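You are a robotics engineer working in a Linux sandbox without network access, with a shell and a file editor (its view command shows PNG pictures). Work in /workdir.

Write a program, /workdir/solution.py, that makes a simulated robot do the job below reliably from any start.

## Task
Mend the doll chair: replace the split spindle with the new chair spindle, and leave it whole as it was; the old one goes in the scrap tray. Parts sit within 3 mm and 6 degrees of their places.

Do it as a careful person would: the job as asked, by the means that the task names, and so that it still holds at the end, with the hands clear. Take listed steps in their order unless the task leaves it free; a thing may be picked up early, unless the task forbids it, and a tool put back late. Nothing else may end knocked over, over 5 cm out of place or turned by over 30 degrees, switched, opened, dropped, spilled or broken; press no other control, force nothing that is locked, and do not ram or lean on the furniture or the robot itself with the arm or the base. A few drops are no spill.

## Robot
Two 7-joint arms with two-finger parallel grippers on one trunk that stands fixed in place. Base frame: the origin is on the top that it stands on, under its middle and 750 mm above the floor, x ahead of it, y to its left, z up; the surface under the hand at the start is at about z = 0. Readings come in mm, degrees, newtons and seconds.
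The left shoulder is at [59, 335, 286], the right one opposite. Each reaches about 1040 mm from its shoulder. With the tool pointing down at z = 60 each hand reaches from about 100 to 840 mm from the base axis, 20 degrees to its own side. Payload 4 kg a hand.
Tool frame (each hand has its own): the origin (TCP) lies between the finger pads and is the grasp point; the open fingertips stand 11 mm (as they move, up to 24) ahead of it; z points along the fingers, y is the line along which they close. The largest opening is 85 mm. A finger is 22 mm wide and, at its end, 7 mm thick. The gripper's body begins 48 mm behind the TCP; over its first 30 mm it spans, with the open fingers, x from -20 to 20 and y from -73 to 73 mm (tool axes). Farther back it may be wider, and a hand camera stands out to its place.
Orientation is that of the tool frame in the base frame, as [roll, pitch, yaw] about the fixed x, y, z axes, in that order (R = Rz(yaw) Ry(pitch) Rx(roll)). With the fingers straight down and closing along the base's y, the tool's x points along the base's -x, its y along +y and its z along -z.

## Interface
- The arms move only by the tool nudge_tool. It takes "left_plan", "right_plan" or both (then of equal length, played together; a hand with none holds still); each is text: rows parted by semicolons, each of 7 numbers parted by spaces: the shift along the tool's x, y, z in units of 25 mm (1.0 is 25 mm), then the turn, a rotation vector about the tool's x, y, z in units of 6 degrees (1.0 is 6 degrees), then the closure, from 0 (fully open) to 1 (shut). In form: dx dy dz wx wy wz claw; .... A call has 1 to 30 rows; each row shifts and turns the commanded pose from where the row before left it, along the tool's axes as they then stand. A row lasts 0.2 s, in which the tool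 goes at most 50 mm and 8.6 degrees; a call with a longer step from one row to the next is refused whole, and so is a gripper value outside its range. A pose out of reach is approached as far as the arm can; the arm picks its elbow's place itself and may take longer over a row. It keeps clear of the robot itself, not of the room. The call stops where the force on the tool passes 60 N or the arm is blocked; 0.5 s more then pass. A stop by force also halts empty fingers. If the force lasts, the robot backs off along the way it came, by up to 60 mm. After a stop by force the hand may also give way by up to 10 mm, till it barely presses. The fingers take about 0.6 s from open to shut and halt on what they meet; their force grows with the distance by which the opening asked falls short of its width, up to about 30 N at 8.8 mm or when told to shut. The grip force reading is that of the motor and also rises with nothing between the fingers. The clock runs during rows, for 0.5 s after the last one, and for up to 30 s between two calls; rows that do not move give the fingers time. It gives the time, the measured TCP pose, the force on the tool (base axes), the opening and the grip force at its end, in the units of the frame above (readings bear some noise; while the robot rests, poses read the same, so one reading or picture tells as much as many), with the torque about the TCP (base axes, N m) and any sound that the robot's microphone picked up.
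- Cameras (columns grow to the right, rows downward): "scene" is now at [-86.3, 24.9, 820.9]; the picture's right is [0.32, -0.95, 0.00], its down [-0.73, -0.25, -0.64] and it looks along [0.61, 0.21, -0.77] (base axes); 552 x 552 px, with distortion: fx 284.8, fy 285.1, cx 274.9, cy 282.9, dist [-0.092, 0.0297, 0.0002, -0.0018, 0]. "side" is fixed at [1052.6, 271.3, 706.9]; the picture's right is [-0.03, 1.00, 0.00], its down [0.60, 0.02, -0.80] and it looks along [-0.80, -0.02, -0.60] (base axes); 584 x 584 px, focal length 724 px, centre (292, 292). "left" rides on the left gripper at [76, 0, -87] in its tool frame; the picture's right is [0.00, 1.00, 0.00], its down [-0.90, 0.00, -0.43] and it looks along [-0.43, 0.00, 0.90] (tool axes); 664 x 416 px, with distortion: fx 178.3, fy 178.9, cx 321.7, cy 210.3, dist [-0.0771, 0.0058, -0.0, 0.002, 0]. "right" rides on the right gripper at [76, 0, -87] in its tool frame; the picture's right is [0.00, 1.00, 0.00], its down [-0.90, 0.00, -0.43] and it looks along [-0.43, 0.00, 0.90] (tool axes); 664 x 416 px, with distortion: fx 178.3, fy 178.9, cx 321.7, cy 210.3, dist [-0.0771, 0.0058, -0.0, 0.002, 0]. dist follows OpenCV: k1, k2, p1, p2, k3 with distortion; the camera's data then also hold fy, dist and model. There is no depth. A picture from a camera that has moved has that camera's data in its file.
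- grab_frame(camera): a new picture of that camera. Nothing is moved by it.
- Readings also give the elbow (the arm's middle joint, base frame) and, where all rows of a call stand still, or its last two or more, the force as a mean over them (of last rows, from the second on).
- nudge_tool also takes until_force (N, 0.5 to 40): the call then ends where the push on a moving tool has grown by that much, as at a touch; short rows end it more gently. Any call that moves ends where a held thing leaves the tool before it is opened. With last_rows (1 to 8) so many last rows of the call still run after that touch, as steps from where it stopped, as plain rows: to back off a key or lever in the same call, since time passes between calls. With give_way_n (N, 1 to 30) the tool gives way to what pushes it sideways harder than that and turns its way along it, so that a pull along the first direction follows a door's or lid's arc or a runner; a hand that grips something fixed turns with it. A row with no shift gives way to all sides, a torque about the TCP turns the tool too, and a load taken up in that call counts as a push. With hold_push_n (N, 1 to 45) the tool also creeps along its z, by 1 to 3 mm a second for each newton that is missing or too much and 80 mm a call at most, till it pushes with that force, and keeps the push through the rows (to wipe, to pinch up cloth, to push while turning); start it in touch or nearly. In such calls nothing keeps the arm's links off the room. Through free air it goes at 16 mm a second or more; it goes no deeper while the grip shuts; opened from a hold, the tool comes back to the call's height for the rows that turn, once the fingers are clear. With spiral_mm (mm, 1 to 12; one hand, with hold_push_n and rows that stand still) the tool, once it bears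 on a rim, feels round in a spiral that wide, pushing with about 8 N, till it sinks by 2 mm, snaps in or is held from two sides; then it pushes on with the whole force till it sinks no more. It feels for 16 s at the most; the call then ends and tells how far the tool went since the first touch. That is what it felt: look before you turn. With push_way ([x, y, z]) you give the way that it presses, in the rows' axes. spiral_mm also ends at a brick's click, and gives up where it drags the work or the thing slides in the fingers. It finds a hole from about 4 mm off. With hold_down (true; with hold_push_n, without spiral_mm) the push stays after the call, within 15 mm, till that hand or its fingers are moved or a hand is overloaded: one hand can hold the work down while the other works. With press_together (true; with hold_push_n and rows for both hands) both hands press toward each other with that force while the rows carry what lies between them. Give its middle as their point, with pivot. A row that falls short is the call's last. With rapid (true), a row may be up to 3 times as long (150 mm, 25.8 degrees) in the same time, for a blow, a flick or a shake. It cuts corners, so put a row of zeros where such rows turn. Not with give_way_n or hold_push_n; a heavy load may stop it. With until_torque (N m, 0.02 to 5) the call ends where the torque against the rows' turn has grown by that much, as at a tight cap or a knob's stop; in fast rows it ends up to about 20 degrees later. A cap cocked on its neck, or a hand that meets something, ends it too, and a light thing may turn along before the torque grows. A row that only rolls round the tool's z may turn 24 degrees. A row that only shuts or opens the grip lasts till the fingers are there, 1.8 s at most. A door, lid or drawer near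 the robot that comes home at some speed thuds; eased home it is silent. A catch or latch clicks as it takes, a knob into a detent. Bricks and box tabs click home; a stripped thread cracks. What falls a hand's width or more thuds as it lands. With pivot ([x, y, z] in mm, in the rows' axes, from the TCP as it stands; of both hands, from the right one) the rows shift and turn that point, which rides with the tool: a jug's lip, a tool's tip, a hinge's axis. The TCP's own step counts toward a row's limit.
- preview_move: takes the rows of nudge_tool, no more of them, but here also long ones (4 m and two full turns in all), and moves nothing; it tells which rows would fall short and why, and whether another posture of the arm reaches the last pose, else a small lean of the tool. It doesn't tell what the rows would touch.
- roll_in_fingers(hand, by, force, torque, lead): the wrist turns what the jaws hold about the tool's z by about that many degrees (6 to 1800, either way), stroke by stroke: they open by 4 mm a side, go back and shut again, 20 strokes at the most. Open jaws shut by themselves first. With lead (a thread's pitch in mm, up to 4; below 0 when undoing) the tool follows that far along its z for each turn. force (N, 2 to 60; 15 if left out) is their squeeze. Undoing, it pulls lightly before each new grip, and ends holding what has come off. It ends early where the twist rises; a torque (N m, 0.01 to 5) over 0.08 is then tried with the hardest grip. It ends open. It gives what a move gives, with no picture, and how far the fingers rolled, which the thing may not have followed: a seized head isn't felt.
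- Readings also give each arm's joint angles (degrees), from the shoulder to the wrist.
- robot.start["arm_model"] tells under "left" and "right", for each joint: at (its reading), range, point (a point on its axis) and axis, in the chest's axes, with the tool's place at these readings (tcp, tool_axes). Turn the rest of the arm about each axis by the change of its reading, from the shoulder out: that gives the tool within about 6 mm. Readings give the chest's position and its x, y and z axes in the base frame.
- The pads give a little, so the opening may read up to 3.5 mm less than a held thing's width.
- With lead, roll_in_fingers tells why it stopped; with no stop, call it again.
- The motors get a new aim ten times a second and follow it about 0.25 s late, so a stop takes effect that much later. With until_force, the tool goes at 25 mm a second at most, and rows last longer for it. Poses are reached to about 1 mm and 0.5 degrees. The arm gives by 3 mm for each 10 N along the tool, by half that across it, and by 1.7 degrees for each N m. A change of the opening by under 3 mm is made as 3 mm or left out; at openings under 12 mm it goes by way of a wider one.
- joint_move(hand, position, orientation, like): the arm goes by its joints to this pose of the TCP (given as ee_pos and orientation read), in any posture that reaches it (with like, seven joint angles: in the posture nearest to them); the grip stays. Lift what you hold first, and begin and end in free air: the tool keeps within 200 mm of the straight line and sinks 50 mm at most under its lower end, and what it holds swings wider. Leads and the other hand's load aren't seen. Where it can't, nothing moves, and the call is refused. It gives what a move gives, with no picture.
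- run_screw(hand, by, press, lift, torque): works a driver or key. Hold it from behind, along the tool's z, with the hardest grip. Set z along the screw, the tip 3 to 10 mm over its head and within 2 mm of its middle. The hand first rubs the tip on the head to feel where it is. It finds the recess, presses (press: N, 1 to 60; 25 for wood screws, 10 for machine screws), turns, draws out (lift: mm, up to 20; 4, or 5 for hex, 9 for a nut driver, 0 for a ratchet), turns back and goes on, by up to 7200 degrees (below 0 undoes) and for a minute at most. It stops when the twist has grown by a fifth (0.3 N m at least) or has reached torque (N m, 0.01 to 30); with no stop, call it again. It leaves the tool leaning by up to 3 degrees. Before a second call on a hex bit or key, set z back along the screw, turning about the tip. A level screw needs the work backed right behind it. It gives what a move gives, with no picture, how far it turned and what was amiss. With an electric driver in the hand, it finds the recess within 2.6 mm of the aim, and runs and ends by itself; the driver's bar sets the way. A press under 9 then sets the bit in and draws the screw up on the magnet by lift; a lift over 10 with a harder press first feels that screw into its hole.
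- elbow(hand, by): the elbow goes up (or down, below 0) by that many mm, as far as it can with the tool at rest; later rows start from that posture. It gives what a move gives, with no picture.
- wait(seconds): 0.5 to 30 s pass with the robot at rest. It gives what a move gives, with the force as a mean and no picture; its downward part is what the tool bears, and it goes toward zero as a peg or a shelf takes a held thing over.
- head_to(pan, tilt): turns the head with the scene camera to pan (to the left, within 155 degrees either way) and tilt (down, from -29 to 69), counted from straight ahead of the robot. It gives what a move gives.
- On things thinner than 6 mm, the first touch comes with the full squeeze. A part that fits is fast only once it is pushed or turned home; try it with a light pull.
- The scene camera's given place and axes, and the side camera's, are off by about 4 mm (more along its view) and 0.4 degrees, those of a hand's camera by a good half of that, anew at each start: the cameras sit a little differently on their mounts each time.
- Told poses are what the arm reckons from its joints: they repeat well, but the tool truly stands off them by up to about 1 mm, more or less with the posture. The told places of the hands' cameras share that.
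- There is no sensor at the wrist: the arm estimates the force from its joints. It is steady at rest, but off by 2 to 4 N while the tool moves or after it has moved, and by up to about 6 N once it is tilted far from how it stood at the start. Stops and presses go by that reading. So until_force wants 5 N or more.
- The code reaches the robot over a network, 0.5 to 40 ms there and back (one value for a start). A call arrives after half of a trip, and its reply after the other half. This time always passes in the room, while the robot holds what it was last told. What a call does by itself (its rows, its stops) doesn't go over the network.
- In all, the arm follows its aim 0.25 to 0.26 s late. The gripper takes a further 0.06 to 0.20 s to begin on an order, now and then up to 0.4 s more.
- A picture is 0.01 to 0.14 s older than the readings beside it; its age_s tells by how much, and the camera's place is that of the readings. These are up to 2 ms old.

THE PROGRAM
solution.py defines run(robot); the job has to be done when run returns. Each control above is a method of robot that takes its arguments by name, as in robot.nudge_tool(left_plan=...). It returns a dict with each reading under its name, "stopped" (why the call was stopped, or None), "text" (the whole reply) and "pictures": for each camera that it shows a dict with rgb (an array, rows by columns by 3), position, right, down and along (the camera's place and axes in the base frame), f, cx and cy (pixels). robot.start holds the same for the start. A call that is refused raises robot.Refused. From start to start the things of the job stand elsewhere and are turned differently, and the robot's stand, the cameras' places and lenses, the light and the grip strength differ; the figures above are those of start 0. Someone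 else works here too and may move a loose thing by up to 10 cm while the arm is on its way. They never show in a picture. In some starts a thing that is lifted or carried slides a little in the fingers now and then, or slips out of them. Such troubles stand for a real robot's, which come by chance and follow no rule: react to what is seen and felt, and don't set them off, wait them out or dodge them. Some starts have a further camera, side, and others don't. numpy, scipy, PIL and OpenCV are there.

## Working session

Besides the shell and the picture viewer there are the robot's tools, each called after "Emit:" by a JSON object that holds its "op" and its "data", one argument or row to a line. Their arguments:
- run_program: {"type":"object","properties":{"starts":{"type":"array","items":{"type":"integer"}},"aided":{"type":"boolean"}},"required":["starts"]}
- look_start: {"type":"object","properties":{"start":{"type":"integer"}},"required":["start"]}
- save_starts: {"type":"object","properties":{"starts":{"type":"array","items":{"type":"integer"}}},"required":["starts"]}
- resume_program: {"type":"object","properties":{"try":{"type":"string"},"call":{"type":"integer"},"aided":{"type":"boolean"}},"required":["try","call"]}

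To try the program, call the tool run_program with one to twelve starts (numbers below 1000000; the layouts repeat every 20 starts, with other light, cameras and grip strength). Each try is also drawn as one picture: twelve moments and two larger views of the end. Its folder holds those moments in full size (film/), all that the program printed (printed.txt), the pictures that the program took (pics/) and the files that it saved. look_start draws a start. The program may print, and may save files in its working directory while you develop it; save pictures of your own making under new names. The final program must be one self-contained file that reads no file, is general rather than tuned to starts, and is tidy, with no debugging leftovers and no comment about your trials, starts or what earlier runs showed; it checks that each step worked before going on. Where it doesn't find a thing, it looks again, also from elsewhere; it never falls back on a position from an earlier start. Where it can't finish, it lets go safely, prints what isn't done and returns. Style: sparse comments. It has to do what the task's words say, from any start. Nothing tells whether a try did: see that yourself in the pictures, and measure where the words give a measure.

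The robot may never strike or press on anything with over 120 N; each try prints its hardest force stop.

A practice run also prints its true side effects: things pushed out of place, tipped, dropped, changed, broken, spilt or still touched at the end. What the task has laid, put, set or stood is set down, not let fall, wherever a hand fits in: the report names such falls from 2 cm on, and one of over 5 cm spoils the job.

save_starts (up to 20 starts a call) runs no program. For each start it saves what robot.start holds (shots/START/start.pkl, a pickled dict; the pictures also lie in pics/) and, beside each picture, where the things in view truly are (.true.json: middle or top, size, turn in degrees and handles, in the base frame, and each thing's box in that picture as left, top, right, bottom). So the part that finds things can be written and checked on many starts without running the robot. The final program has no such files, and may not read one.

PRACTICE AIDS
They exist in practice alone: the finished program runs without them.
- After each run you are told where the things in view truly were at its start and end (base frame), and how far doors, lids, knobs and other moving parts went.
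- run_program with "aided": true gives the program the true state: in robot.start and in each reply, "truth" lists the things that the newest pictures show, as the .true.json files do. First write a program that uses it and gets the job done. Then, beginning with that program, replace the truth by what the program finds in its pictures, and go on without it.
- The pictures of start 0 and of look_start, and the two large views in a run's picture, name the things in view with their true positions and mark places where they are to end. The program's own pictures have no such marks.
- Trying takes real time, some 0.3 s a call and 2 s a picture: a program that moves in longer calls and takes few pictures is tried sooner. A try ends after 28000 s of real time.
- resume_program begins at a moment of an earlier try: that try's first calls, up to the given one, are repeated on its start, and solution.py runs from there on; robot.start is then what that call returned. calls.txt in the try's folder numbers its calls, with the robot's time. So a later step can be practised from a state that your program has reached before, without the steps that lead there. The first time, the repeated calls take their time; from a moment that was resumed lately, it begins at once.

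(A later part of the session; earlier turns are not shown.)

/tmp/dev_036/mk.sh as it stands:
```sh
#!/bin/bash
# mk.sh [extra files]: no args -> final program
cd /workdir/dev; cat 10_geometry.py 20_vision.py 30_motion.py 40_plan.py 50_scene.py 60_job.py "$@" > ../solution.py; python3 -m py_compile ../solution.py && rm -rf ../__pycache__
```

```bash
cd /workdir/dev && cat 40_plan.py && cat 95_x.py
```

```text
SEAT_TOP, RAIL_TOP, CHAIR_TOP, SPINDLE_TOP, TRAY_FLOOR = 103.0, 231.0, 254.0, 134.0, 5.0
BACK = 46.0  # how far short of a grasp the hand stops to look
ALL_ROUND = [spin("z", yaw) for yaw in range(0, 360, 15)]
LAID = Pose(15 * UP, spin("y", 84))  # a spindle about to be laid down, its held end clear of the ground
PECKS = sorted(itertools.product((0, 2, -2, 4, -4), (0, 2.1, -2.1)), key=lambda peck: np.hypot(*peck))


@dataclass(eq=False)
class Site:
    """A place for a part, in the frame of the thing that bears it, or on the table if there is none."""
    carrier: Thing
    point: tuple
    stances: list
    depth: float = 0.0  # how far the part slides in or on
    tolerance: tuple = (4, 4, 6)
    hover: float = 14.0

    @property
    def frame(self):
        return self.carrier.pose if self.carrier else Pose()

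    def pose(self, stance=None):
        return self.frame @ Pose(self.point, self.stances[0] if stance is None else stance)

    def holds(self, pose):
        local = self.frame.inv() @ pose
        return (np.all(np.abs(local.p - self.point) < self.tolerance)
                and abs(angle(local.R[:, 2], UP) - angle(self.stances[0][:, 2], UP)) < 25)


class Part(Thing):
    """A loose part, with the site it comes from, the one it belongs in and one to wait at."""

    def __init__(self, name, shape, width, opening, grasps, origin, home, park):
        super().__init__(name, shape)
        self.width, self.opening, self.grasps = width, opening, grasps
        self.sites = self.origin, self.home, self.park = origin, home, park
        self.site, self.carrier, self.local, self.lost = origin, origin.carrier, Pose(origin.point), False
        self.fast = self.slid = self.out_of_reach = False
        self.misses, self.failed_grips, self.stopover = 0, [], None
        self.slim = shape in (SPINDLE, SPLIT)
        self.rise = max(site.depth for site in self.sites) + 14

    @property
    def seated(self):
        return bool(self.site and self.site.depth)

    @property
    def done(self):
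        return self.site is self.home and (self.fast or self.shape is not FINIAL)

    def stances(self):
        """The frames that describe it equally well as it is now, each with y level."""
        pose = self.pose
        if not self.shape.round:
            return [pose]
        if pose.lean < 30:
            return [pose @ Pose(R=turn) for turn in ALL_ROUND]
        level = spin("z", bearing(UP @ pose.R))
        ends = [np.eye(3)] + [spin("y", 180)] * (self.shape is not FINIAL)
        return [pose @ Pose(R=level @ end @ spin("z", turn)) for end in ends for turn in (0, 180)]

    def variants(self, pose):
        """A pose, and those near it that a fit would not reach from it."""
        turns = [spin("z", turn) for turn in range(0, 360, 45)]
        if self.shape is FINIAL and pose.lean > 45:
            return [Pose(pose.p, turn @ pose.R) for turn in turns]
        if self.slim and pose.lean < 45:
            return [pose] + [pose @ Pose(-58 * UP, turn @ spin("y", 8)) @ Pose(58 * UP) for turn in turns]
        if not self.slim:
            return [pose]
        aside = flat(bearing(pose.R[:, 2]) + 90)
        return [pose.moved(shift * aside) for shift in range(-12, 13, 4)]

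    def rests(self):
        """The ways in which it stays put on level ground, the handiest first."""
        standing, lying = Pose(self.shape.half[2] * UP), Pose(self.shape.half[0] * UP, spin("y", 90))
        return [standing] * (not self.slim) + [lying] * self.shape.round

    def landings(self):
        """The ways in which it may end a fall, on the ground or on other things."""
        if self.slim:
            return self.rests() + [propped(slope) for slope in (11, 17, 24)]
        return self.rests() + [self.rests()[0].moved(2 * FINIAL.half[2] * UP)] * (self.shape is RAIL)


def propped(slope):
    """A spindle that lies along x with one end on the ground."""
    return Pose(max(7, 2 + 1.1 * abs(slope)) * UP, spin("y", 90 - slope))


def bedded(ground, room):
    """A spindle laid along the ground's x, propped up on whatever is in its way."""
    poses = [ground @ propped(slope) for slope in sorted(range(-30, 31, 2), key=abs)]
    return poses[np.argmax(room(np.array([placed(pose, chain(-45 * UP, 45 * UP, 4)) for pose in poses])) > 0)]


def grasp_list(point, *grasps):
    """Tool poses in a part's frame, with the camera on either side, each with how poor a hold it is.

    A grasp is given as its pitch, where point lies across and ahead in the tool, and that flaw.
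    """
    found = []
    for (pitch, across, ahead, flaw), side in itertools.product(grasps, (1, -1)):
        axes = aimed(0, pitch, 90 - 90 * side)
        found.append((Pose(point - axes @ [side * across, 0, ahead], axes), flaw))
    return found


def both_ways(grasps, axes=np.eye(3)):
    return [(Pose(R=axes @ spin("z", turn)) @ tool, flaw) for turn in (0, 180) for tool, flaw in grasps]


MAKESHIFT = 50  # a hold this poor serves only to move a part from one level top to another
FINIAL_GRASPS = grasp_list(0 * UP, (0, 0, 15.5, 0), (25, 0, 18.5, 50), (45, 0, 21.5, 55), (70, 0, 18.5, 50),
                           (90, 0, 15.5, 50), (110, 0, 18.5, 50), (135, 0, 21.5, 55))
FINIAL_GRASPS += both_ways(grasp_list(0 * UP, (0, 0, 15.5, 60), (25, 0, 18.5, 62), (45, 0, 21.5, 70)),
                           spin("y", 90) @ spin("z", 90))
RAIL_GRASPS = grasp_list(0 * UP, (0, 0, 18, 0)) + both_ways(grasp_list([-35, 0, 0], (0, 0, 18, 50)))
RAIL_GRASPS += both_ways(grasp_list([-69, 0, 3], (35, 0, 17, 60), (50, 0, 17, 62)))
LYING_GRASPS = [grasp for along in (0, 24, 48) for grasp in grasp_list(
    along * UP, (90, 0, 19.5, 50 + along / 4), (65, 7, 20, 55 + along / 4), (45, 7, 20, 60 + along / 4))]
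NEW_GRASPS = grasp_list(48 * UP, (0, 0, 8, 0), (45, 7, 20, 40)) + LYING_GRASPS
SPLIT_GRASPS = grasp_list(48 * UP, (55, 0, 14, 0), (47, 0, 14, 3), (40, 0, 14, 6), (33, 0, 14, 9)) + LYING_GRASPS


def plan_hold(left, right, chair, room, finials):
    """Poses for the right hand to press the chair down, best first, with stances to take the finials in."""
    grips = [[(stance, np.vstack([left.balls(tool, 40), left.balls(backed(tool, BACK), 40)]))
              for stance in finial.stances()[::3] if left.slack(tool := stance @ FINIAL_GRASPS[0][0]) > 12]
             for finial in finials]
    corners, found = finger_ends(0)[:, :3], []
    spots = [(-45, SEAT_TOP), (-58, SEAT_TOP), (-72, SEAT_TOP), (-85, SEAT_TOP), (0, RAIL_TOP)]
    for (v, z), swing, tilt, roll in itertools.product(
            spots, range(-60, 61, 10), (35, 45, 55, 65), range(-120, 121, 30)):
        spot = chair([0, v, z])
        axes = aimed(right.heading(spot) + swing, tilt, roll)
        reach = corners @ axes.T
        tool = Pose(spot - reach[reach[:, 2] < reach[:, 2].min() + 1].mean(0), axes)
        slack = right.slack(tool)
        if slack < 5 or not all(grips):
            continue
        hand = placed(tool, hand_balls(0))
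        free = room(hand[hand[:, 3] > 12])
        if free < 6 or room(hand) < 0:
            continue
        balls = right.balls(tool, 0)
        chosen = [max(((clearance(balls, near), grip) for grip, near in side), key=lambda pair: pair[0])
                  for side in grips]
        apart = min(gap for gap, _ in chosen)
        lever = min(v + 100, 50)
        score = min(free, 20) + min(apart, 40) + min(slack, 40) / 2 + 0.6 * lever - abs(tilt - 45) / 5 - abs(swing) / 10
        found.append((score, tool, [grip for _, grip in chosen]))
    return [entry[1:] for entry in sorted(found, key=lambda entry: -entry[0])]
DROPS, SEED = [('finial', 1), ('finial', 4), ('crest rail', 1), ('new spindle', 1)], 1
```

```bash
cd /workdir/dev && cat > 97_lay.py <<'EOF'
def hook(job):
    """force the split spindle to go by way of the table"""
    choose = job.choose_grasp
    def no_direct(part, goals):
        if part is job.split and part.site is part.origin:
            goals = [g for g in goals if g is not part.home]
            if not goals: return []
        return choose(part, goals)
    job.choose_grasp = no_direct
EOF
export OMP_NUM_THREADS=1; awk 'length>120' [1-6]0_*.py; ./mk.sh 90_dev.py 97_lay.py; python3 f2.py 3 10 | tail -5; cat 50_scene.py
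```

```text
3 rows 830 slack 1.9 tolls [11. 12. 13.]  [535. 384.   0.] 4
13 rows 826 slack -11.8 tolls [11. 12. 13.] survey find tour go go travel [296. 355. 470.] lean 0 [  -5.   -9.    0.   85.   -0.  104. -167.] [572. 313.   0.] 54


CAMERA = np.array([76.0, 0.0, -87.0])
RIGHT_REST = Pose([400, -280, 430], aimed(10))
WORK_AREA = SHOULDERS["left"] * [1, 1, 0] + 400 * flat(22)


class Scene:
    """The robot, the things of the job as last measured, and the ways of measuring them."""

    def __init__(self, robot):
        self.robot, self.readings = robot, dict(robot.start)
        self.left, self.right = (Arm(robot, side, self.readings) for side in ("left", "right"))
        self.mount, self.table, self.first_views, self.first_bodies = Pose(), None, [], []
        self.chair = chair = Thing("chair", (SEAT, upright(0, -50, 95.5)),
                                   *[(POST, upright(u, 0, 173)) for u in (-60, 60)],
                                   *[(SPINDLE, upright(u, 0, 154)) for u in (-30, 30)])
        self.tray = Thing("scrap tray", (TRAY, upright(0, 0, 15)))
        self.holder = Thing("spindle holder", (HOLDER, upright(0, 0, 10)), (HOLDER_TOP, upright(0, 0, 19.2)))
        self.bottle = Thing("oil bottle", *BOTTLE)
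        self.fixtures = [self.chair, self.tray, self.holder, self.bottle]

        self.finials = []
        for side in (-1, 1):
            peg = Site(chair, (side * 60, 0, 242.5), ALL_ROUND, depth=12)
            park = Site(chair, (side * 45, -71, SEAT_TOP + 11.5), ALL_ROUND, tolerance=(8, 8, 6))
            self.finials.append(Part("finial", FINIAL, 20, 38, FINIAL_GRASPS, peg, peg, park))
            self.finials[-1].fast = True
        top = Site(chair, (0, 0, 218), ALL_ROUND[:1], depth=38, hover=12)
        park = Site(chair, (0, -102, SEAT_TOP + 13), ALL_ROUND[:1], tolerance=(12, 8, 6), hover=30)
        self.rail = Part("crest rail", RAIL, 20, 36, RAIL_GRASPS, top, top, park)
        self.socket = Site(chair, (0, 0, 154), [spin("z", yaw) for yaw in range(30, 360, 60)], depth=12)
        laid = [spin("z", yaw + skew) @ LAID.R @ spin("z", roll)
                for yaw in (90, -90) for skew in (0, 12, -12) for roll in (0, 180)]
        scrap = Site(self.tray, LAID.p + TRAY_FLOOR * UP, laid, tolerance=(36, 30, 15), hover=100)
        stand = Site(self.holder, (0, 0, 71), ALL_ROUND, depth=12)
        self.split = Part("split spindle", SPLIT, 12, 20, SPLIT_GRASPS, self.socket, scrap, scrap)
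        self.new = Part("new spindle", SPINDLE, 12, 22, NEW_GRASPS, stand, self.socket, stand)
        self.parts = [*self.finials, self.rail, self.split, self.new]
        self.beside_socket = Site(chair, (0, -18, SEAT_TOP + 63), self.socket.stances, hover=20)
        self.new.likely, self.split.likely, self.split.sure = 0.12, 0.11, 0.14
        self.rail.likely, self.rail.sure, self.bottle.sure = 0.4, 0.45, 0.16

    @property
    def things(self):
        """All whose place is known."""
        every = self.fixtures + self.parts
        return [thing for thing in every if not any(other.lost and thing.rides(other) for other in every)]

    @property
    def held(self):
        return next((part for part in self.parts if part.carrier is self.left), None)

    def bodies(self, but=None):
        things = [thing for thing in self.things if thing is not self.held and not thing.rides(but)]
        legs = [(LEGS, self.chair.pose @ upright(0, -50, 44))] * (self.chair in things)
        return [body for thing in things for body in thing.bodies()] + legs

    def room(self, but=None, arm=None):
        """A function that tells how far spheres keep from the table, the things and the given arm."""
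        bodies = [(shape, pose.inv()) for shape, pose in self.bodies(but)]
        others = arm.balls() if arm else None

        def free(balls):
            points = balls[..., :3]
            nearest = np.min([points[..., 2]] + [shape.distance(into(points)) for shape, into in bodies], 0)
            return np.minimum(np.min(nearest - balls[..., 3], -1), clearance(balls, others) if arm else np.inf)
        return free

    def go(self, goal):
        """Take the left hand, with what it holds, to a pose."""
        left, room = self.left, self.room(arm=self.right)
        cargo = placed(self.held.local, self.held.shape.balls()) if self.held else np.zeros((0, 4))
        if angle(left.aim.R[:, 2], goal.R[:, 2]) < 20 and not left.wound_up:
            with contextlib.suppress(NoWay):
                return left.travel(goal, room, cargo)
        left.travel(left.within_reach(left.aim, (400, 430)), room, cargo)
        left.swing(left.within_reach(goal, (400, 430)))
        left.travel(goal, room, cargo)

    def look(self):
        self.readings.update(self.robot.wait(seconds=0.5))
        self.check_grip()
        picture = self.robot.grab_frame(camera="left")["pictures"]["left"]
        view = View(picture, (self.left.pose, self.left.opening), self.right.balls(), self.mount)
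        view.balance(self.table, self.bodies())
        self.table = view.table
        return view

    def check_grip(self):
        part = self.held
        if part and self.left.opening < part.width / 2:
            part.put(part.pose)
            part.lost = True
            raise Trouble(f"the {part.name} slipped out of the fingers")

    def spread(self, thing):
        """How far a thing may have strayed since it was last measured."""
        if thing is self.held:
            return np.array([2.0, 0.7, 0.5 if thing.shape.round else 1.5, 0.5, thing.shape.half.max() / 25, 0.3])
        if thing in self.parts and thing.seated:
            return np.array([0.7, 0.7, 0.3, 0.5, 0.5, 0.2])
        return sliding(thing.pose, 4.0)

    def measure(self, *things):
        """Measure things in a new picture. Gives those that don't show where they were."""
        views, things = [self.look()], list(filter(None, things))
        riders = [part for part in self.parts if part.carrier in things and part not in things and not part.seated]
        before = {thing: thing.local for thing in things + riders}
        fit(views, self.things, {thing: self.spread(thing) for thing in before}, (4, 2.5, 1.5))
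        missing = [thing for thing in things
                   if thing is not self.held and support(views, self.things, thing) < thing.likely]
        for thing in missing + riders:
            thing.local = before[thing]
        if self.held in things:
            self.measure_held(views, before[self.held])
        return missing

    def confirm(self, *things):
        """Measure things, and search for the first that isn't where it was."""
        for thing in self.measure(*things)[:1]:
            if thing in self.parts:
                self.seek(thing)
            else:
                self.find(thing, [])

    def measure_held(self, views, local):
        """Try whether the held part has slid or swung further than a plain fit follows.

        On a slim part a slide along the fingers looks like one across them, so that is left to touch.
        """
        part = self.held
        tries = [(support(views, self.things, part) + 0.05 * (not part.slid), part.local)]
        depths = [0] if part.shape.round else range(-10, 16, 5)
        swings = [0] if part in self.finials else range(-6, 7, 3)
        if tries[0][0] < part.sure + 0.25:
            for x, z, swing in itertools.product(range(-12, 13, 4), depths, swings):
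                part.local = Pose([x, 0, z], spin("y", swing)) @ local
                fit(views, self.things, {part: self.spread(part)}, (3, 1.5))
                tries.append((support(views, self.things, part) - norm([x, z, swing]) / 400, part.local))
        part.local = max(tries, key=lambda entry: entry[0])[1]
        part.slid |= part.local.gap(local)[0] > 2.5

    def tour(self, tools):
        """Look from each of these poses that the hand can get to."""
        for tool in tools:
            if clearance(self.left.balls(tool, WIDEST), self.right.balls()) > 15:
                with contextlib.suppress(NoWay):
                    self.go(tool)
                    yield self.look()

    def vantages(self, middle):
        """Poses from which the table round middle is seen."""
        left = self.left
        for aside, out in (-22, 0), (22, 0), (0, 130), (0, -130), (-55, 0), (55, 0):
            heading = np.clip(left.heading(middle) + aside, -40, 120)
            radius = norm((middle - left.shoulder)[:2]) - 70 + out
            yield left.within_reach(Pose(left.shoulder + max(radius, 150) * flat(heading), aimed(heading, 10)), [470])

    def close_ups(self, thing, spot):
        """Two poses from which a thing whose top is at spot is seen from nearby, from unlike sides."""
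        room = self.room(but=thing, arm=self.right)
        tools = [Pose(spot + height * UP + aside * flat(heading), aimed(heading))
                 for height in (100, 150, 220, 300) for aside in (0, 50) for heading in range(0, 360, 30)]
        tools = [tool for tool in tools if self.left.slack(tool) > 5 and room(placed(tool, hand_balls(40))) > 12
                 and room(chain(tool(CAMERA), spot + 10 * UP, 3)) > -2]
        for _ in range(2):
            if tools:
                best = min(tools, key=lambda tool: norm(tool.p - spot) + self.left.aim.gap(tool)[1] / 10)
                tools = [tool for tool in tools if tool.gap(best)[1] > 140]
                yield best

    def guesses(self, views, thing, middle, reach):
        """Poses worth a closer check, best first, each with its contrast and what the thing would rest on."""
        others, found = self.bodies(thing), []
        if thing not in self.parts:
            thing.put(Pose())
            bodies = [body for other in self.things if other.rides(thing) for body in other.bodies()]
            step = 4 if thing in (self.chair, self.tray) else 3
            return [(*guess, None) for guess in sweep(views, bodies, others, middle, reach, step, 4)]
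        room = self.room(but=thing)
        tops = [(None, 0.0, Pose(middle), [reach, reach]),
                (self.chair, SEAT_TOP, self.chair.pose @ upright(0, -50), SEAT.half[:2]),
                (self.tray, TRAY_FLOOR, self.tray.pose, TRAY.half[:2])]
        for carrier, floor, centre, half in tops:
            for rest in (landing.moved(floor * UP) for landing in thing.landings()):
                for contrast, spot in sweep(views, [(thing.shape, rest)], others, centre.p,
                                            max(half) + thing.shape.half.max(), 2.5, 8):
                    pose = spot @ rest
                    core = placed(pose, thing.shape.balls()) * [1, 1, 1, 0]
                    inside = np.all(np.abs(centre.inv()(pose.p)[:2]) < half) and norm((pose.p - middle)[:2]) < reach
                    steady = room(core[len(core) // 2:]) < thing.shape.half.min() + 4
                    seen = any(view.sees(core[:, :3], others).mean() > 0.6 for view in views)
                    if inside and steady and seen and room(core) > 0:
                        found.append((contrast, pose, carrier))
        nearness = (thing in self.finials) / 700  # the two finials look alike
        return sorted(found, key=lambda guess: nearness * norm((guess[1].p - middle)[:2]) - guess[0])

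    def best_fit(self, views, thing, middle, reach, head_start=0.0):
        """The support, carrier and pose of a thing's best match. Its present pose, if any, may have a head start."""
        before = thing.carrier, thing.local, thing.lost
        if not views:
            return 0.0, *before[:2]
        starts = [(head_start, thing.pose, thing.carrier)] * (not thing.lost)
        thing.lost, tries = False, [(0.0, *before[:2])]
        starts += [(0.0, pose, carrier) for _, pose, carrier in self.guesses(views, thing, middle, reach)[:4]]
        slim, room = thing in (self.split, self.new), self.room(but=thing)

        def refine(bonus, carrier, poses):
            for pose in poses:
                thing.put(pose, carrier)
                spread = np.hypot(sliding(pose, 8.0), slim * np.array([2, 2, 0, 2, 2, 0]))
                fit(views, self.things, {thing: spread}, (4, 3, 2, 1.5))
                if not slim or room(placed(thing.pose, chain(-30 * UP, 30 * UP, 4))) > 0:
                    doubt = 0.06 * (slim and carrier is self.chair and pose.lean > 45)  # the seat has like edges
                    tries.append((support(views, self.things, thing) + bonus - doubt, carrier, thing.local))

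        for bonus, start, carrier in starts:
            refine(bonus, carrier, thing.variants(start))
        _, thing.carrier, thing.local = max(tries, key=lambda entry: entry[0])
        if slim and thing.pose.lean > 45:
            floor = {self.chair: SEAT_TOP, self.tray: TRAY_FLOOR}.get(thing.carrier, 0.0)
            line = upright(*thing.pose.p[:2], 0, bearing(thing.pose.R[:, 2]))
            refine(0.0, thing.carrier, [bedded(line @ upright(along, 0, floor), room) for along in range(-48, 49, 4)])
        thing.carrier, thing.local, thing.lost = before
        return max(tries, key=lambda entry: entry[0])

    def detect(self, views, thing, middle, reach):
        """Put a fixture where the pictures bear it out best, if they do so well enough."""
        score, _, pose = self.best_fit(views, thing, middle, reach, thing.sure - thing.likely)
        if thing is not self.chair and thing.likely * 0.8 < score < thing.sure:
            near = list(self.tour(self.close_ups(thing, pose(SPINDLE_TOP * UP))))
            score, _, pose = self.best_fit(near, thing, pose.p, 30)
            views += near
        if score >= thing.sure:
            thing.local, thing.lost, thing.doubtful = pose, False, False
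        return score >= thing.sure

    def find(self, thing, views):
        """Search for a fixture in the given pictures, then in more from other places, nearby first."""
        middle, reach = (WORK_AREA, 500) if thing.lost else (thing.pose.p, 140)
        thing.doubtful = True
        if len(views) > 1 and self.detect(views, thing, middle, reach):
            return
        if self.left.aim.p[2] < 300:
            self.go(self.left.within_reach(self.left.aim, [400]))
        for count, view in enumerate(self.tour(self.vantages(middle))):
            views.append(view)
            if count and self.detect(views, thing, middle, min(reach + 80 * (count - 1), 500)):
                return
        raise NotFound(f"the {thing.name} was not found")

    def leads(self, part):
        """Where a missing part may be: where it was, in a site near there, where the first pictures have changed."""
        middle, changes, tried = part.pose.p, [], []
        if not part.lost:
            yield part.pose, part.carrier
        for site in dict.fromkeys(part.sites):
            vacant = all(other.site is not site for other in self.parts)
            if site.depth and vacant and norm((site.pose().p - middle)[:2]) < 100:
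                yield site.pose(), site.carrier
        moved = [other for other in self.parts if other.site is not other.origin]
        moved = ([(other.shape, other.origin.pose()) for other in moved]
                 + [(other.shape, other.pose) for other in moved if other is not part])
        for batch in self.first_views[:2], self.first_views[2:]:
            for old in batch:
                self.left.grip(old.grip[1])
                changes += [Change(view, old, self.first_bodies, moved) for view in self.tour([old.grip[0]])]
            self.left.grip(40)
            for contrast, pose, carrier in self.guesses(changes, part, middle, 350):
                if contrast > 0.15 and len(tried) <= len(changes) and all(norm(pose.p - spot) > 45 for spot in tried):
                    tried.append(pose.p)
                    yield pose, carrier

    def seek(self, part):
        """Search for a part. One that shows clearly nowhere else is taken to be where it was last felt."""
        before, clear = (part.carrier, part.local, part.lost), part.sure + 0.1
        found = [(part.sure if part.lost else clear, *before)]
        for pose, carrier in self.leads(part):
            head_start = clear - part.likely if len(found) == 1 and not part.lost else 0.0
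            part.put(pose, carrier)
            part.lost = False
            score, *place = self.best_fit(list(self.tour(self.close_ups(part, pose.p))), part, pose.p, 30, head_start)
            score -= 0.03 * sum(norm(failed.p - pose.p) < 80 for failed in part.failed_grips)
            found.append((score, *place, False))
            part.carrier, part.local, part.lost = before
            if score > clear:
                break
        _, part.carrier, part.local, part.lost = max(found, key=lambda entry: entry[0])
        if part.lost:
            part.sure *= 0.8
            raise NotFound(f"the {part.name} was not found")
        part.site = next((site for site in part.sites if site.holds(part.pose)), None)

    def clear_spot(self, part):
        """The middle of a wide patch of bare table within easy reach."""
        grid = lattice(WORK_AREA, 400, 10)
        spots, bare = grid.reshape(-1, 3), np.zeros(grid.size // 3, np.uint8)
        for view in self.first_views:
            some = view.sees(spots, self.first_bodies)
            bare[some] |= view.match(spots[some], "table") > 0.5
        width = 10 * cv2.distanceTransform(np.pad(bare.reshape(grid.shape[:2]), 1), cv2.DIST_L2, 5)[1:-1, 1:-1]
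        gaps = np.min([shape.distance(pose.inv()(spots)) for shape, pose in self.bodies(part)], 0)
        effort = np.abs(norm((spots - self.left.shoulder)[:, :2]) - 450) / 4 + norm(spots - part.pose.p) / 15
        return spots[np.argmax(np.minimum(np.minimum(width.ravel(), gaps - 30), 130) - effort)]

    def survey(self):
        """Find the chair, the camera's true seat on the hand, the tray and the new spindle."""
        left, chair = self.left, self.chair
        self.right.claw = 1.0
        self.right.move(RIGHT_REST)
        for thing in self.fixtures:
            thing.lost = True
        views = []
        self.find(chair, views)
        left.grip(40)
        for turn in (110, 0, -110):
            heading = left.heading(chair.pose.p) + turn
            self.go(left.within_reach(Pose(chair.pose([0, -20, 0]) - 45 * flat(heading), aimed(heading)), [320]))
            views.append(self.look())
        fit(views, self.things, {chair: sliding(chair.pose, 10)}, (8, 5, 3, 2, 1.5, 1.5), np.repeat([2.0, 0.3], 3))
        if min(support([view], self.things, chair) for view in views[-3:]) < chair.sure:
            raise Trouble("the pictures of the chair don't agree")
        self.mount = views[0].told.inv() @ views[0].camera
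        self.spot_split(views)
        for thing in self.tray, self.holder:
            self.find(thing, views)
        self.detect(views, self.bottle, WORK_AREA, 550)
        self.first_views, self.first_bodies = views, self.bodies()

    def spot_split(self, views):
        """The split spindle is the darkest of the three."""
        places, lightness = (-30, 0, 30), []
        for u in places:
            points = self.chair.pose([[u, 0, z] for z in range(120, 190, 4)])
            others = [body for body in self.bodies() if norm(body[1].p - self.chair.pose([u, 0, 154])) > 10]
            tones = [view.sample(view.tone, view.project(points[view.sees(points, others)])) - view.table
                     for view in views]
            lightness.append(np.vstack(tones).mean() if any(map(len, tones)) else np.inf)
        split = places[np.argmin(lightness)]
        self.chair.pieces[3:] = [(SPINDLE, upright(u, 0, 154)) for u in places if u != split]
        self.socket.point = (split, 0, 154)
        self.split.local = Pose(self.socket.point)
```

Emit:
{"op": "run_program", "data": {
  "starts": [97,98,99,100,101,102]
}}

```text
start 97: the program ran to its end; ended at 452 s after 319 calls; force stops 0; side effects: none; picture: runs/037_start97/film.png
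truly, at the start (base frame, mm): doll chair middle [544.0, 318.0, 122.0], turned 54.0 degrees; chair spindle middle [485.0, 322.0, 154.0], turned 54.0 degrees; chair spindle middle [517.0, 492.0, 71.0], turned 69.0 degrees; chair spindle middle [520.0, 371.0, 154.0], turned 54.0 degrees; crest rail middle [503.0, 347.0, 218.0], turned 54.0 degrees; walnut finial middle [468.0, 298.0, 243.0], turned 54.0 degrees; walnut finial middle [538.0, 395.0, 243.0], turned 54.0 degrees; split spindle middle [503.0, 347.0, 154.0], turned 54.0 degrees; chair scrap top [355.0, 406.0, 5.0], turned 23.0 degrees; oil bottle middle [478.0, -25.0, 45.0], turned 45.0 degrees; oak gift tray middle [284.0, 53.0, 15.0], turned 45.0 degrees; wax brush middle [424.0, -80.0, 20.0], turned 45.0 degrees; scrap tray middle [355.0, 406.0, 15.0], turned 23.0 degrees; beeswax tin middle [363.0, -140.0, 15.0], turned 45.0 degrees; spindle holder middle [517.0, 492.0, 10.0], turned 69.0 degrees
truly, at the end (base frame, mm): doll chair middle [543.0, 319.0, 122.0], turned 53.0 degrees; chair spindle middle [485.0, 325.0, 154.0], turned 54.0 degrees; chair spindle middle [503.0, 349.0, 154.0], turned 9.0 degrees; chair spindle middle [521.0, 373.0, 154.0], turned 54.0 degrees; crest rail middle [503.0, 349.0, 218.0], turned 54.0 degrees; walnut finial middle [467.0, 301.0, 243.0], turned -37.0 degrees; walnut finial middle [538.0, 397.0, 243.0], turned 54.0 degrees; split spindle middle [356.0, 405.0, 12.0], turned 12.0 degrees; chair scrap top [355.0, 406.0, 5.0], turned 23.0 degrees; spindle holder middle [517.0, 492.0, 10.0], turned 69.0 degrees; scrap tray middle [355.0, 406.0, 15.0], turned 23.0 degrees; beeswax tin middle [363.0, -140.0, 15.0], turned 45.0 degrees

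start 98: the program ran to its end; ended at 480 s after 320 calls; force stops 0; side effects: none; picture: runs/037_start98/film.png
truly, at the start (base frame, mm): doll chair middle [615.0, 299.0, 122.0], turned 30.0 degrees; chair spindle middle [564.0, 327.0, 154.0], turned 30.0 degrees; chair spindle middle [374.0, 510.0, 71.0], turned 48.0 degrees; chair spindle middle [616.0, 357.0, 154.0], turned 30.0 degrees; crest rail middle [590.0, 342.0, 218.0], turned 30.0 degrees; walnut finial middle [538.0, 312.0, 243.0], turned 30.0 degrees; walnut finial middle [642.0, 372.0, 243.0], turned 30.0 degrees; split spindle middle [590.0, 342.0, 154.0], turned 30.0 degrees; chair scrap top [471.0, 111.0, 5.0], turned 156.0 degrees; oil bottle middle [407.0, -25.0, 45.0], turned 45.0 degrees; scrap tray middle [471.0, 111.0, 15.0], turned 156.0 degrees; wax brush middle [353.0, -80.0, 20.0], turned 45.0 degrees; oak gift tray middle [213.0, 53.0, 15.0], turned 45.0 degrees; beeswax tin middle [293.0, -140.0, 15.0], turned 45.0 degrees
truly, at the end (base frame, mm): doll chair middle [616.0, 299.0, 122.0], turned 29.0 degrees; chair spindle middle [565.0, 328.0, 154.0], turned 29.0 degrees; chair spindle middle [591.0, 343.0, 154.0], turned 104.0 degrees; chair spindle middle [617.0, 358.0, 154.0], turned 30.0 degrees; crest rail middle [591.0, 343.0, 218.0], turned 30.0 degrees; walnut finial middle [539.0, 313.0, 243.0], turned -60.0 degrees; walnut finial middle [643.0, 372.0, 243.0], turned 29.0 degrees; split spindle middle [470.0, 100.0, 12.0], turned -12.0 degrees; chair scrap top [471.0, 111.0, 5.0], turned 156.0 degrees

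start 99: the program ran to its end; ended at 469 s after 328 calls; force stops 0; side effects: none; picture: runs/037_start99/film.png
truly, at the start (base frame, mm): doll chair middle [536.0, 259.0, 122.0], turned 9.0 degrees; chair spindle middle [498.0, 304.0, 154.0], turned 9.0 degrees; chair spindle middle [460.0, 444.0, 71.0], turned 67.0 degrees; chair spindle middle [558.0, 313.0, 154.0], turned 9.0 degrees; crest rail middle [528.0, 309.0, 218.0], turned 9.0 degrees; walnut finial middle [469.0, 299.0, 243.0], turned 9.0 degrees; walnut finial middle [587.0, 318.0, 243.0], turned 9.0 degrees; split spindle middle [528.0, 309.0, 154.0], turned 9.0 degrees; chair scrap top [304.0, 383.0, 5.0], turned 54.0 degrees; oil bottle middle [407.0, -25.0, 45.0], turned 45.0 degrees; wax brush middle [353.0, -80.0, 20.0], turned 45.0 degrees; oak gift tray middle [213.0, 53.0, 15.0], turned 45.0 degrees; beeswax tin middle [293.0, -140.0, 15.0], turned 45.0 degrees
truly, at the end (base frame, mm): doll chair middle [536.0, 261.0, 122.0], turned 8.0 degrees; chair spindle middle [498.0, 306.0, 154.0], turned 9.0 degrees; chair spindle middle [528.0, 311.0, 154.0], turned 128.0 degrees; chair spindle middle [558.0, 315.0, 154.0], turned 8.0 degrees; crest rail middle [528.0, 310.0, 218.0], turned 9.0 degrees; walnut finial middle [469.0, 301.0, 243.0], turned -82.0 degrees; walnut finial middle [588.0, 319.0, 243.0], turned 8.0 degrees; split spindle middle [304.0, 382.0, 12.0], turned 42.0 degrees; chair scrap top [304.0, 383.0, 5.0], turned 54.0 degrees; spindle holder middle [460.0, 444.0, 10.0], turned 67.0 degrees

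start 100: the program ran to its end; ended at 464 s after 319 calls; force stops 0; side effects: none; picture: runs/037_start100/film.png
truly, at the start (base frame, mm): doll chair middle [594.0, 217.0, 122.0], turned 54.0 degrees; chair spindle middle [536.0, 223.0, 154.0], turned 54.0 degrees; chair spindle middle [571.0, 433.0, 71.0], turned 63.0 degrees; chair spindle middle [572.0, 271.0, 154.0], turned 54.0 degrees; crest rail middle [554.0, 247.0, 218.0], turned 54.0 degrees; walnut finial middle [518.0, 199.0, 243.0], turned 54.0 degrees; walnut finial middle [590.0, 295.0, 243.0], turned 54.0 degrees; split spindle middle [554.0, 247.0, 154.0], turned 54.0 degrees; chair scrap top [459.0, 346.0, 5.0], turned 130.0 degrees; oil bottle middle [407.0, -25.0, 45.0], turned 45.0 degrees; wax brush middle [353.0, -80.0, 20.0], turned 45.0 degrees
truly, at the end (base frame, mm): doll chair middle [594.0, 218.0, 122.0], turned 53.0 degrees; chair spindle middle [536.0, 224.0, 154.0], turned 53.0 degrees; chair spindle middle [554.0, 248.0, 154.0], turned 134.0 degrees; chair spindle middle [572.0, 271.0, 154.0], turned 53.0 degrees; crest rail middle [554.0, 248.0, 218.0], turned 53.0 degrees; walnut finial middle [518.0, 200.0, 243.0], turned -42.0 degrees; walnut finial middle [590.0, 296.0, 243.0], turned 50.0 degrees; split spindle middle [459.0, 346.0, 12.0], turned 119.0 degrees; chair scrap top [459.0, 346.0, 5.0], turned 130.0 degrees; spindle holder middle [571.0, 433.0, 10.0], turned 63.0 degrees; scrap tray middle [459.0, 346.0, 15.0], turned 130.0 degrees

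start 101: the program ran to its end; ended at 458 s after 313 calls; force stops 0; side effects: none; picture: runs/037_start101/film.png
truly, at the start (base frame, mm): doll chair middle [593.0, 205.0, 122.0], turned 59.0 degrees; chair spindle middle [535.0, 205.0, 154.0], turned 59.0 degrees; chair spindle middle [484.0, 507.0, 71.0], turned 24.0 degrees; chair spindle middle [566.0, 257.0, 154.0], turned 59.0 degrees; crest rail middle [550.0, 231.0, 218.0], turned 59.0 degrees; walnut finial middle [519.0, 179.0, 243.0], turned 59.0 degrees; walnut finial middle [581.0, 282.0, 243.0], turned 59.0 degrees; split spindle middle [550.0, 231.0, 154.0], turned 59.0 degrees; chair scrap top [431.0, 316.0, 5.0], turned 143.0 degrees; oil bottle middle [407.0, -25.0, 45.0], turned 45.0 degrees; wax brush middle [353.0, -80.0, 20.0], turned 45.0 degrees
truly, at the end (base frame, mm): doll chair middle [592.0, 205.0, 122.0], turned 59.0 degrees; chair spindle middle [534.0, 205.0, 154.0], turned 59.0 degrees; chair spindle middle [549.0, 231.0, 154.0], turned -31.0 degrees; chair spindle middle [565.0, 256.0, 154.0], turned 59.0 degrees; crest rail middle [550.0, 231.0, 218.0], turned 59.0 degrees; walnut finial middle [519.0, 179.0, 243.0], turned -8.0 degrees; walnut finial middle [580.0, 282.0, 243.0], turned 57.0 degrees; split spindle middle [429.0, 312.0, 12.0], turned -25.0 degrees; chair scrap top [431.0, 316.0, 5.0], turned 143.0 degrees; scrap tray middle [431.0, 316.0, 15.0], turned 143.0 degrees; beeswax tin middle [293.0, -140.0, 15.0], turned 45.0 degrees

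start 102: the program ran to its end; ended at 446 s after 314 calls; force stops 0; side effects: none; picture: runs/037_start102/film.png
truly, at the start (base frame, mm): doll chair middle [478.0, 459.0, 122.0], turned 93.0 degrees; chair spindle middle [429.0, 426.0, 154.0], turned 93.0 degrees; chair spindle middle [587.0, 583.0, 71.0], turned 66.0 degrees; chair spindle middle [426.0, 486.0, 154.0], turned 93.0 degrees; crest rail middle [428.0, 456.0, 218.0], turned 93.0 degrees; walnut finial middle [431.0, 396.0, 243.0], turned 93.0 degrees; walnut finial middle [425.0, 516.0, 243.0], turned 93.0 degrees; split spindle middle [428.0, 456.0, 154.0], turned 93.0 degrees; chair scrap top [599.0, 245.0, 5.0], turned 19.0 degrees; oil bottle middle [513.0, 10.0, 45.0], turned 45.0 degrees; wax brush middle [459.0, -45.0, 20.0], turned 45.0 degrees; oak gift tray middle [319.0, 88.0, 15.0], turned 45.0 degrees; beeswax tin middle [399.0, -105.0, 15.0], turned 45.0 degrees; spindle holder middle [587.0, 583.0, 10.0], turned 66.0 degrees; scrap tray middle [599.0, 245.0, 15.0], turned 19.0 degrees
truly, at the end (base frame, mm): doll chair middle [478.0, 460.0, 122.0], turned 93.0 degrees; chair spindle middle [430.0, 427.0, 154.0], turned 93.0 degrees; chair spindle middle [428.0, 457.0, 154.0], turned 121.0 degrees; chair spindle middle [427.0, 487.0, 154.0], turned 93.0 degrees; crest rail middle [428.0, 457.0, 218.0], turned 93.0 degrees; walnut finial middle [432.0, 397.0, 243.0], turned 48.0 degrees; walnut finial middle [425.0, 517.0, 243.0], turned 93.0 degrees; split spindle middle [594.0, 246.0, 12.0], turned 19.0 degrees; chair scrap top [599.0, 245.0, 5.0], turned 19.0 degrees; spindle holder middle [587.0, 583.0, 10.0], turned 66.0 degrees
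```

```bash
cd /workdir/dev && python3 sm.py 037 40; grep -h -A8 "step.*split" ../runs/037_start100/log.txt | head -80
```

```text
start97 ['end 319 451.9 cpu 55 mount [ 1.6 -0.5  3.4]'] cha.40 fin.50 fin*.47 cre.77 cre*.78 spl.18 spl*.20 scr.28 spi.49 new.49 new*.46
        23 split s0.27 d3.2/1.2 e
      ? detect: grasp split spindle at [176. 239.   7.] no 10 lean 25 open 36 to [ 0.  0. 20.] free 18.2 1s
start98 ['end 320 480.1 cpu 64 mount [ 2.9 -3.  -2. ]'] cha.35 fin.46 fin*.35 cre.73 cre*.75 spl.05 spl*.17 scr.34 spi.41 new.31 new*.44
        22 split* s0.29 d12.8/0.2 e
      ? detect: grasp split spindle at [-223.  100.    7.] no 9 lean 0 open 36 to [ 0.  0. 20.] free 16.9 1s
      ? detect split spindle 2 0.24 [473.9 111.5  11.8] 90 e 
start99 ['end 328 469.3 cpu 55 mount [1.8 0.7 2.7]'] cha.33 fin.51 fin*.38 cre.76 cre*.78 spl.12 spl*.18 scr.27 spi.49 new.41 new*.38
      ? detect: grasp split spindle at [-150.  326.    7.] no 10 lean 25 open 36 to [ 0.  0. 20.] free 18.2 1s
       3 touches in step 271 395.5 finial held -> (-60, 0, 242.5) w 20.9 [  3  2
start100 ['end 319 463.6 cpu 55 mount [-1.9  0.9 -5.1]'] cha.30 fin.48 fin*.44 cre.78 cre*.80 spl.11 spl*.10 scr.49 spi.38 new.18 new*.37
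        23 split s0.22 d3.8/0.5 e
      ? detect: grasp split spindle at [137. 322.   7.] no 9 lean 0 open 36 to [ 0.  0. 20.] free 16.9 1s
start101 ['end 313 457.8 cpu 54 mount [-0.1  1.  -1.2]'] cha.27 fin.48 fin*.32 cre.68 cre*.70 spl.14 spl*.15 scr.47 spi.42 new.37 new*.30
        23 split s0.21 d3.9/0.3 e
      ? detect: grasp split spindle at [213. 398.   7.] no 10 lean 25 open 36 to [ 0.  0. 20.] free 18.2 1s
start102 ['end 314 446.0 cpu 54 mount [ 1.7 -0.8  0.4]'] cha.38 fin.51 fin*.40 cre.56 cre*.67 spl.16 spl*.14 scr.49 spi.41 new.35 new*.38
        23 split s0.28 d3.2/0.2 e
      ? detect: grasp split spindle at [217. -16.   7.] no 10 lean 25 open 36 to [ 0.  0. 20.] free 18.2 1s
        27 scrap s0.49 d0.6/0.1 e split s0.16 d3.9/0.6 e
step 136 215.5 split spindle  -> [ 0.  0. 20.] w 36.4 [  0  48 -31  62  23  75 -82]
    20 chair s0.56 d0.3/0.1 e split s0.69 d0.3/0.1 e
    21 split* s0.47 d0.2/0.2 e
step 155 244.7 split spindle held -> [ 0.  0. 20.] w 11.9 [ -21   19   -7  131 -104   39  145]
    22 split* s0.29 d0.6/0.2 e
      # 163 265.1 nudge stopped in row 28 (left hand): touch
    23 split s0.22 d3.8/0.5 e
step 167 268.3 split spindle  -> [ 0.  0. 20.] w 20.3 [ -3  41   1 107  31  52  37]
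  ? detect: grasp split spindle at [137. 322.   7.] no 9 lean 0 open 36 to [ 0.  0. 20.] free 16.9 1s
    24 split s0.11 d2.0/0.2 e
    25 split* s0.23 d0.3/1.1 e
step 182 290.7 split spindle held -> [ 0.  0. 20.] w 13.3 [-35  30  -1 116   1  34  91]
    26 scrap s0.89 d0.1/0.1 e split* s0.10 d0.6/0.8 e
      # 190 306.6 nudge stopped in row 25 (left hand): touch
    27 scrap s0.49 d1.5/0.0 e split s0.16 d0.6/0.9 e
step 194 309.6 new spindle  -> (0, 0, 154) w 19.6 [  5  35  15 106 -16  48 -10]
    28 spind s0.38 d0.5/0.2 e new s s0.33 d0.4/0.2 e
    29 new s* s0.41 d0.9/0.4 e
step 211 327.6 new spindle held -> (0, 0, 154) w 11.9 [-9 37  3 84 -2 59 40]
    30 chair s0.43 d0.9/0.0 e new s* s0.37 d0.3/0.2 e
```

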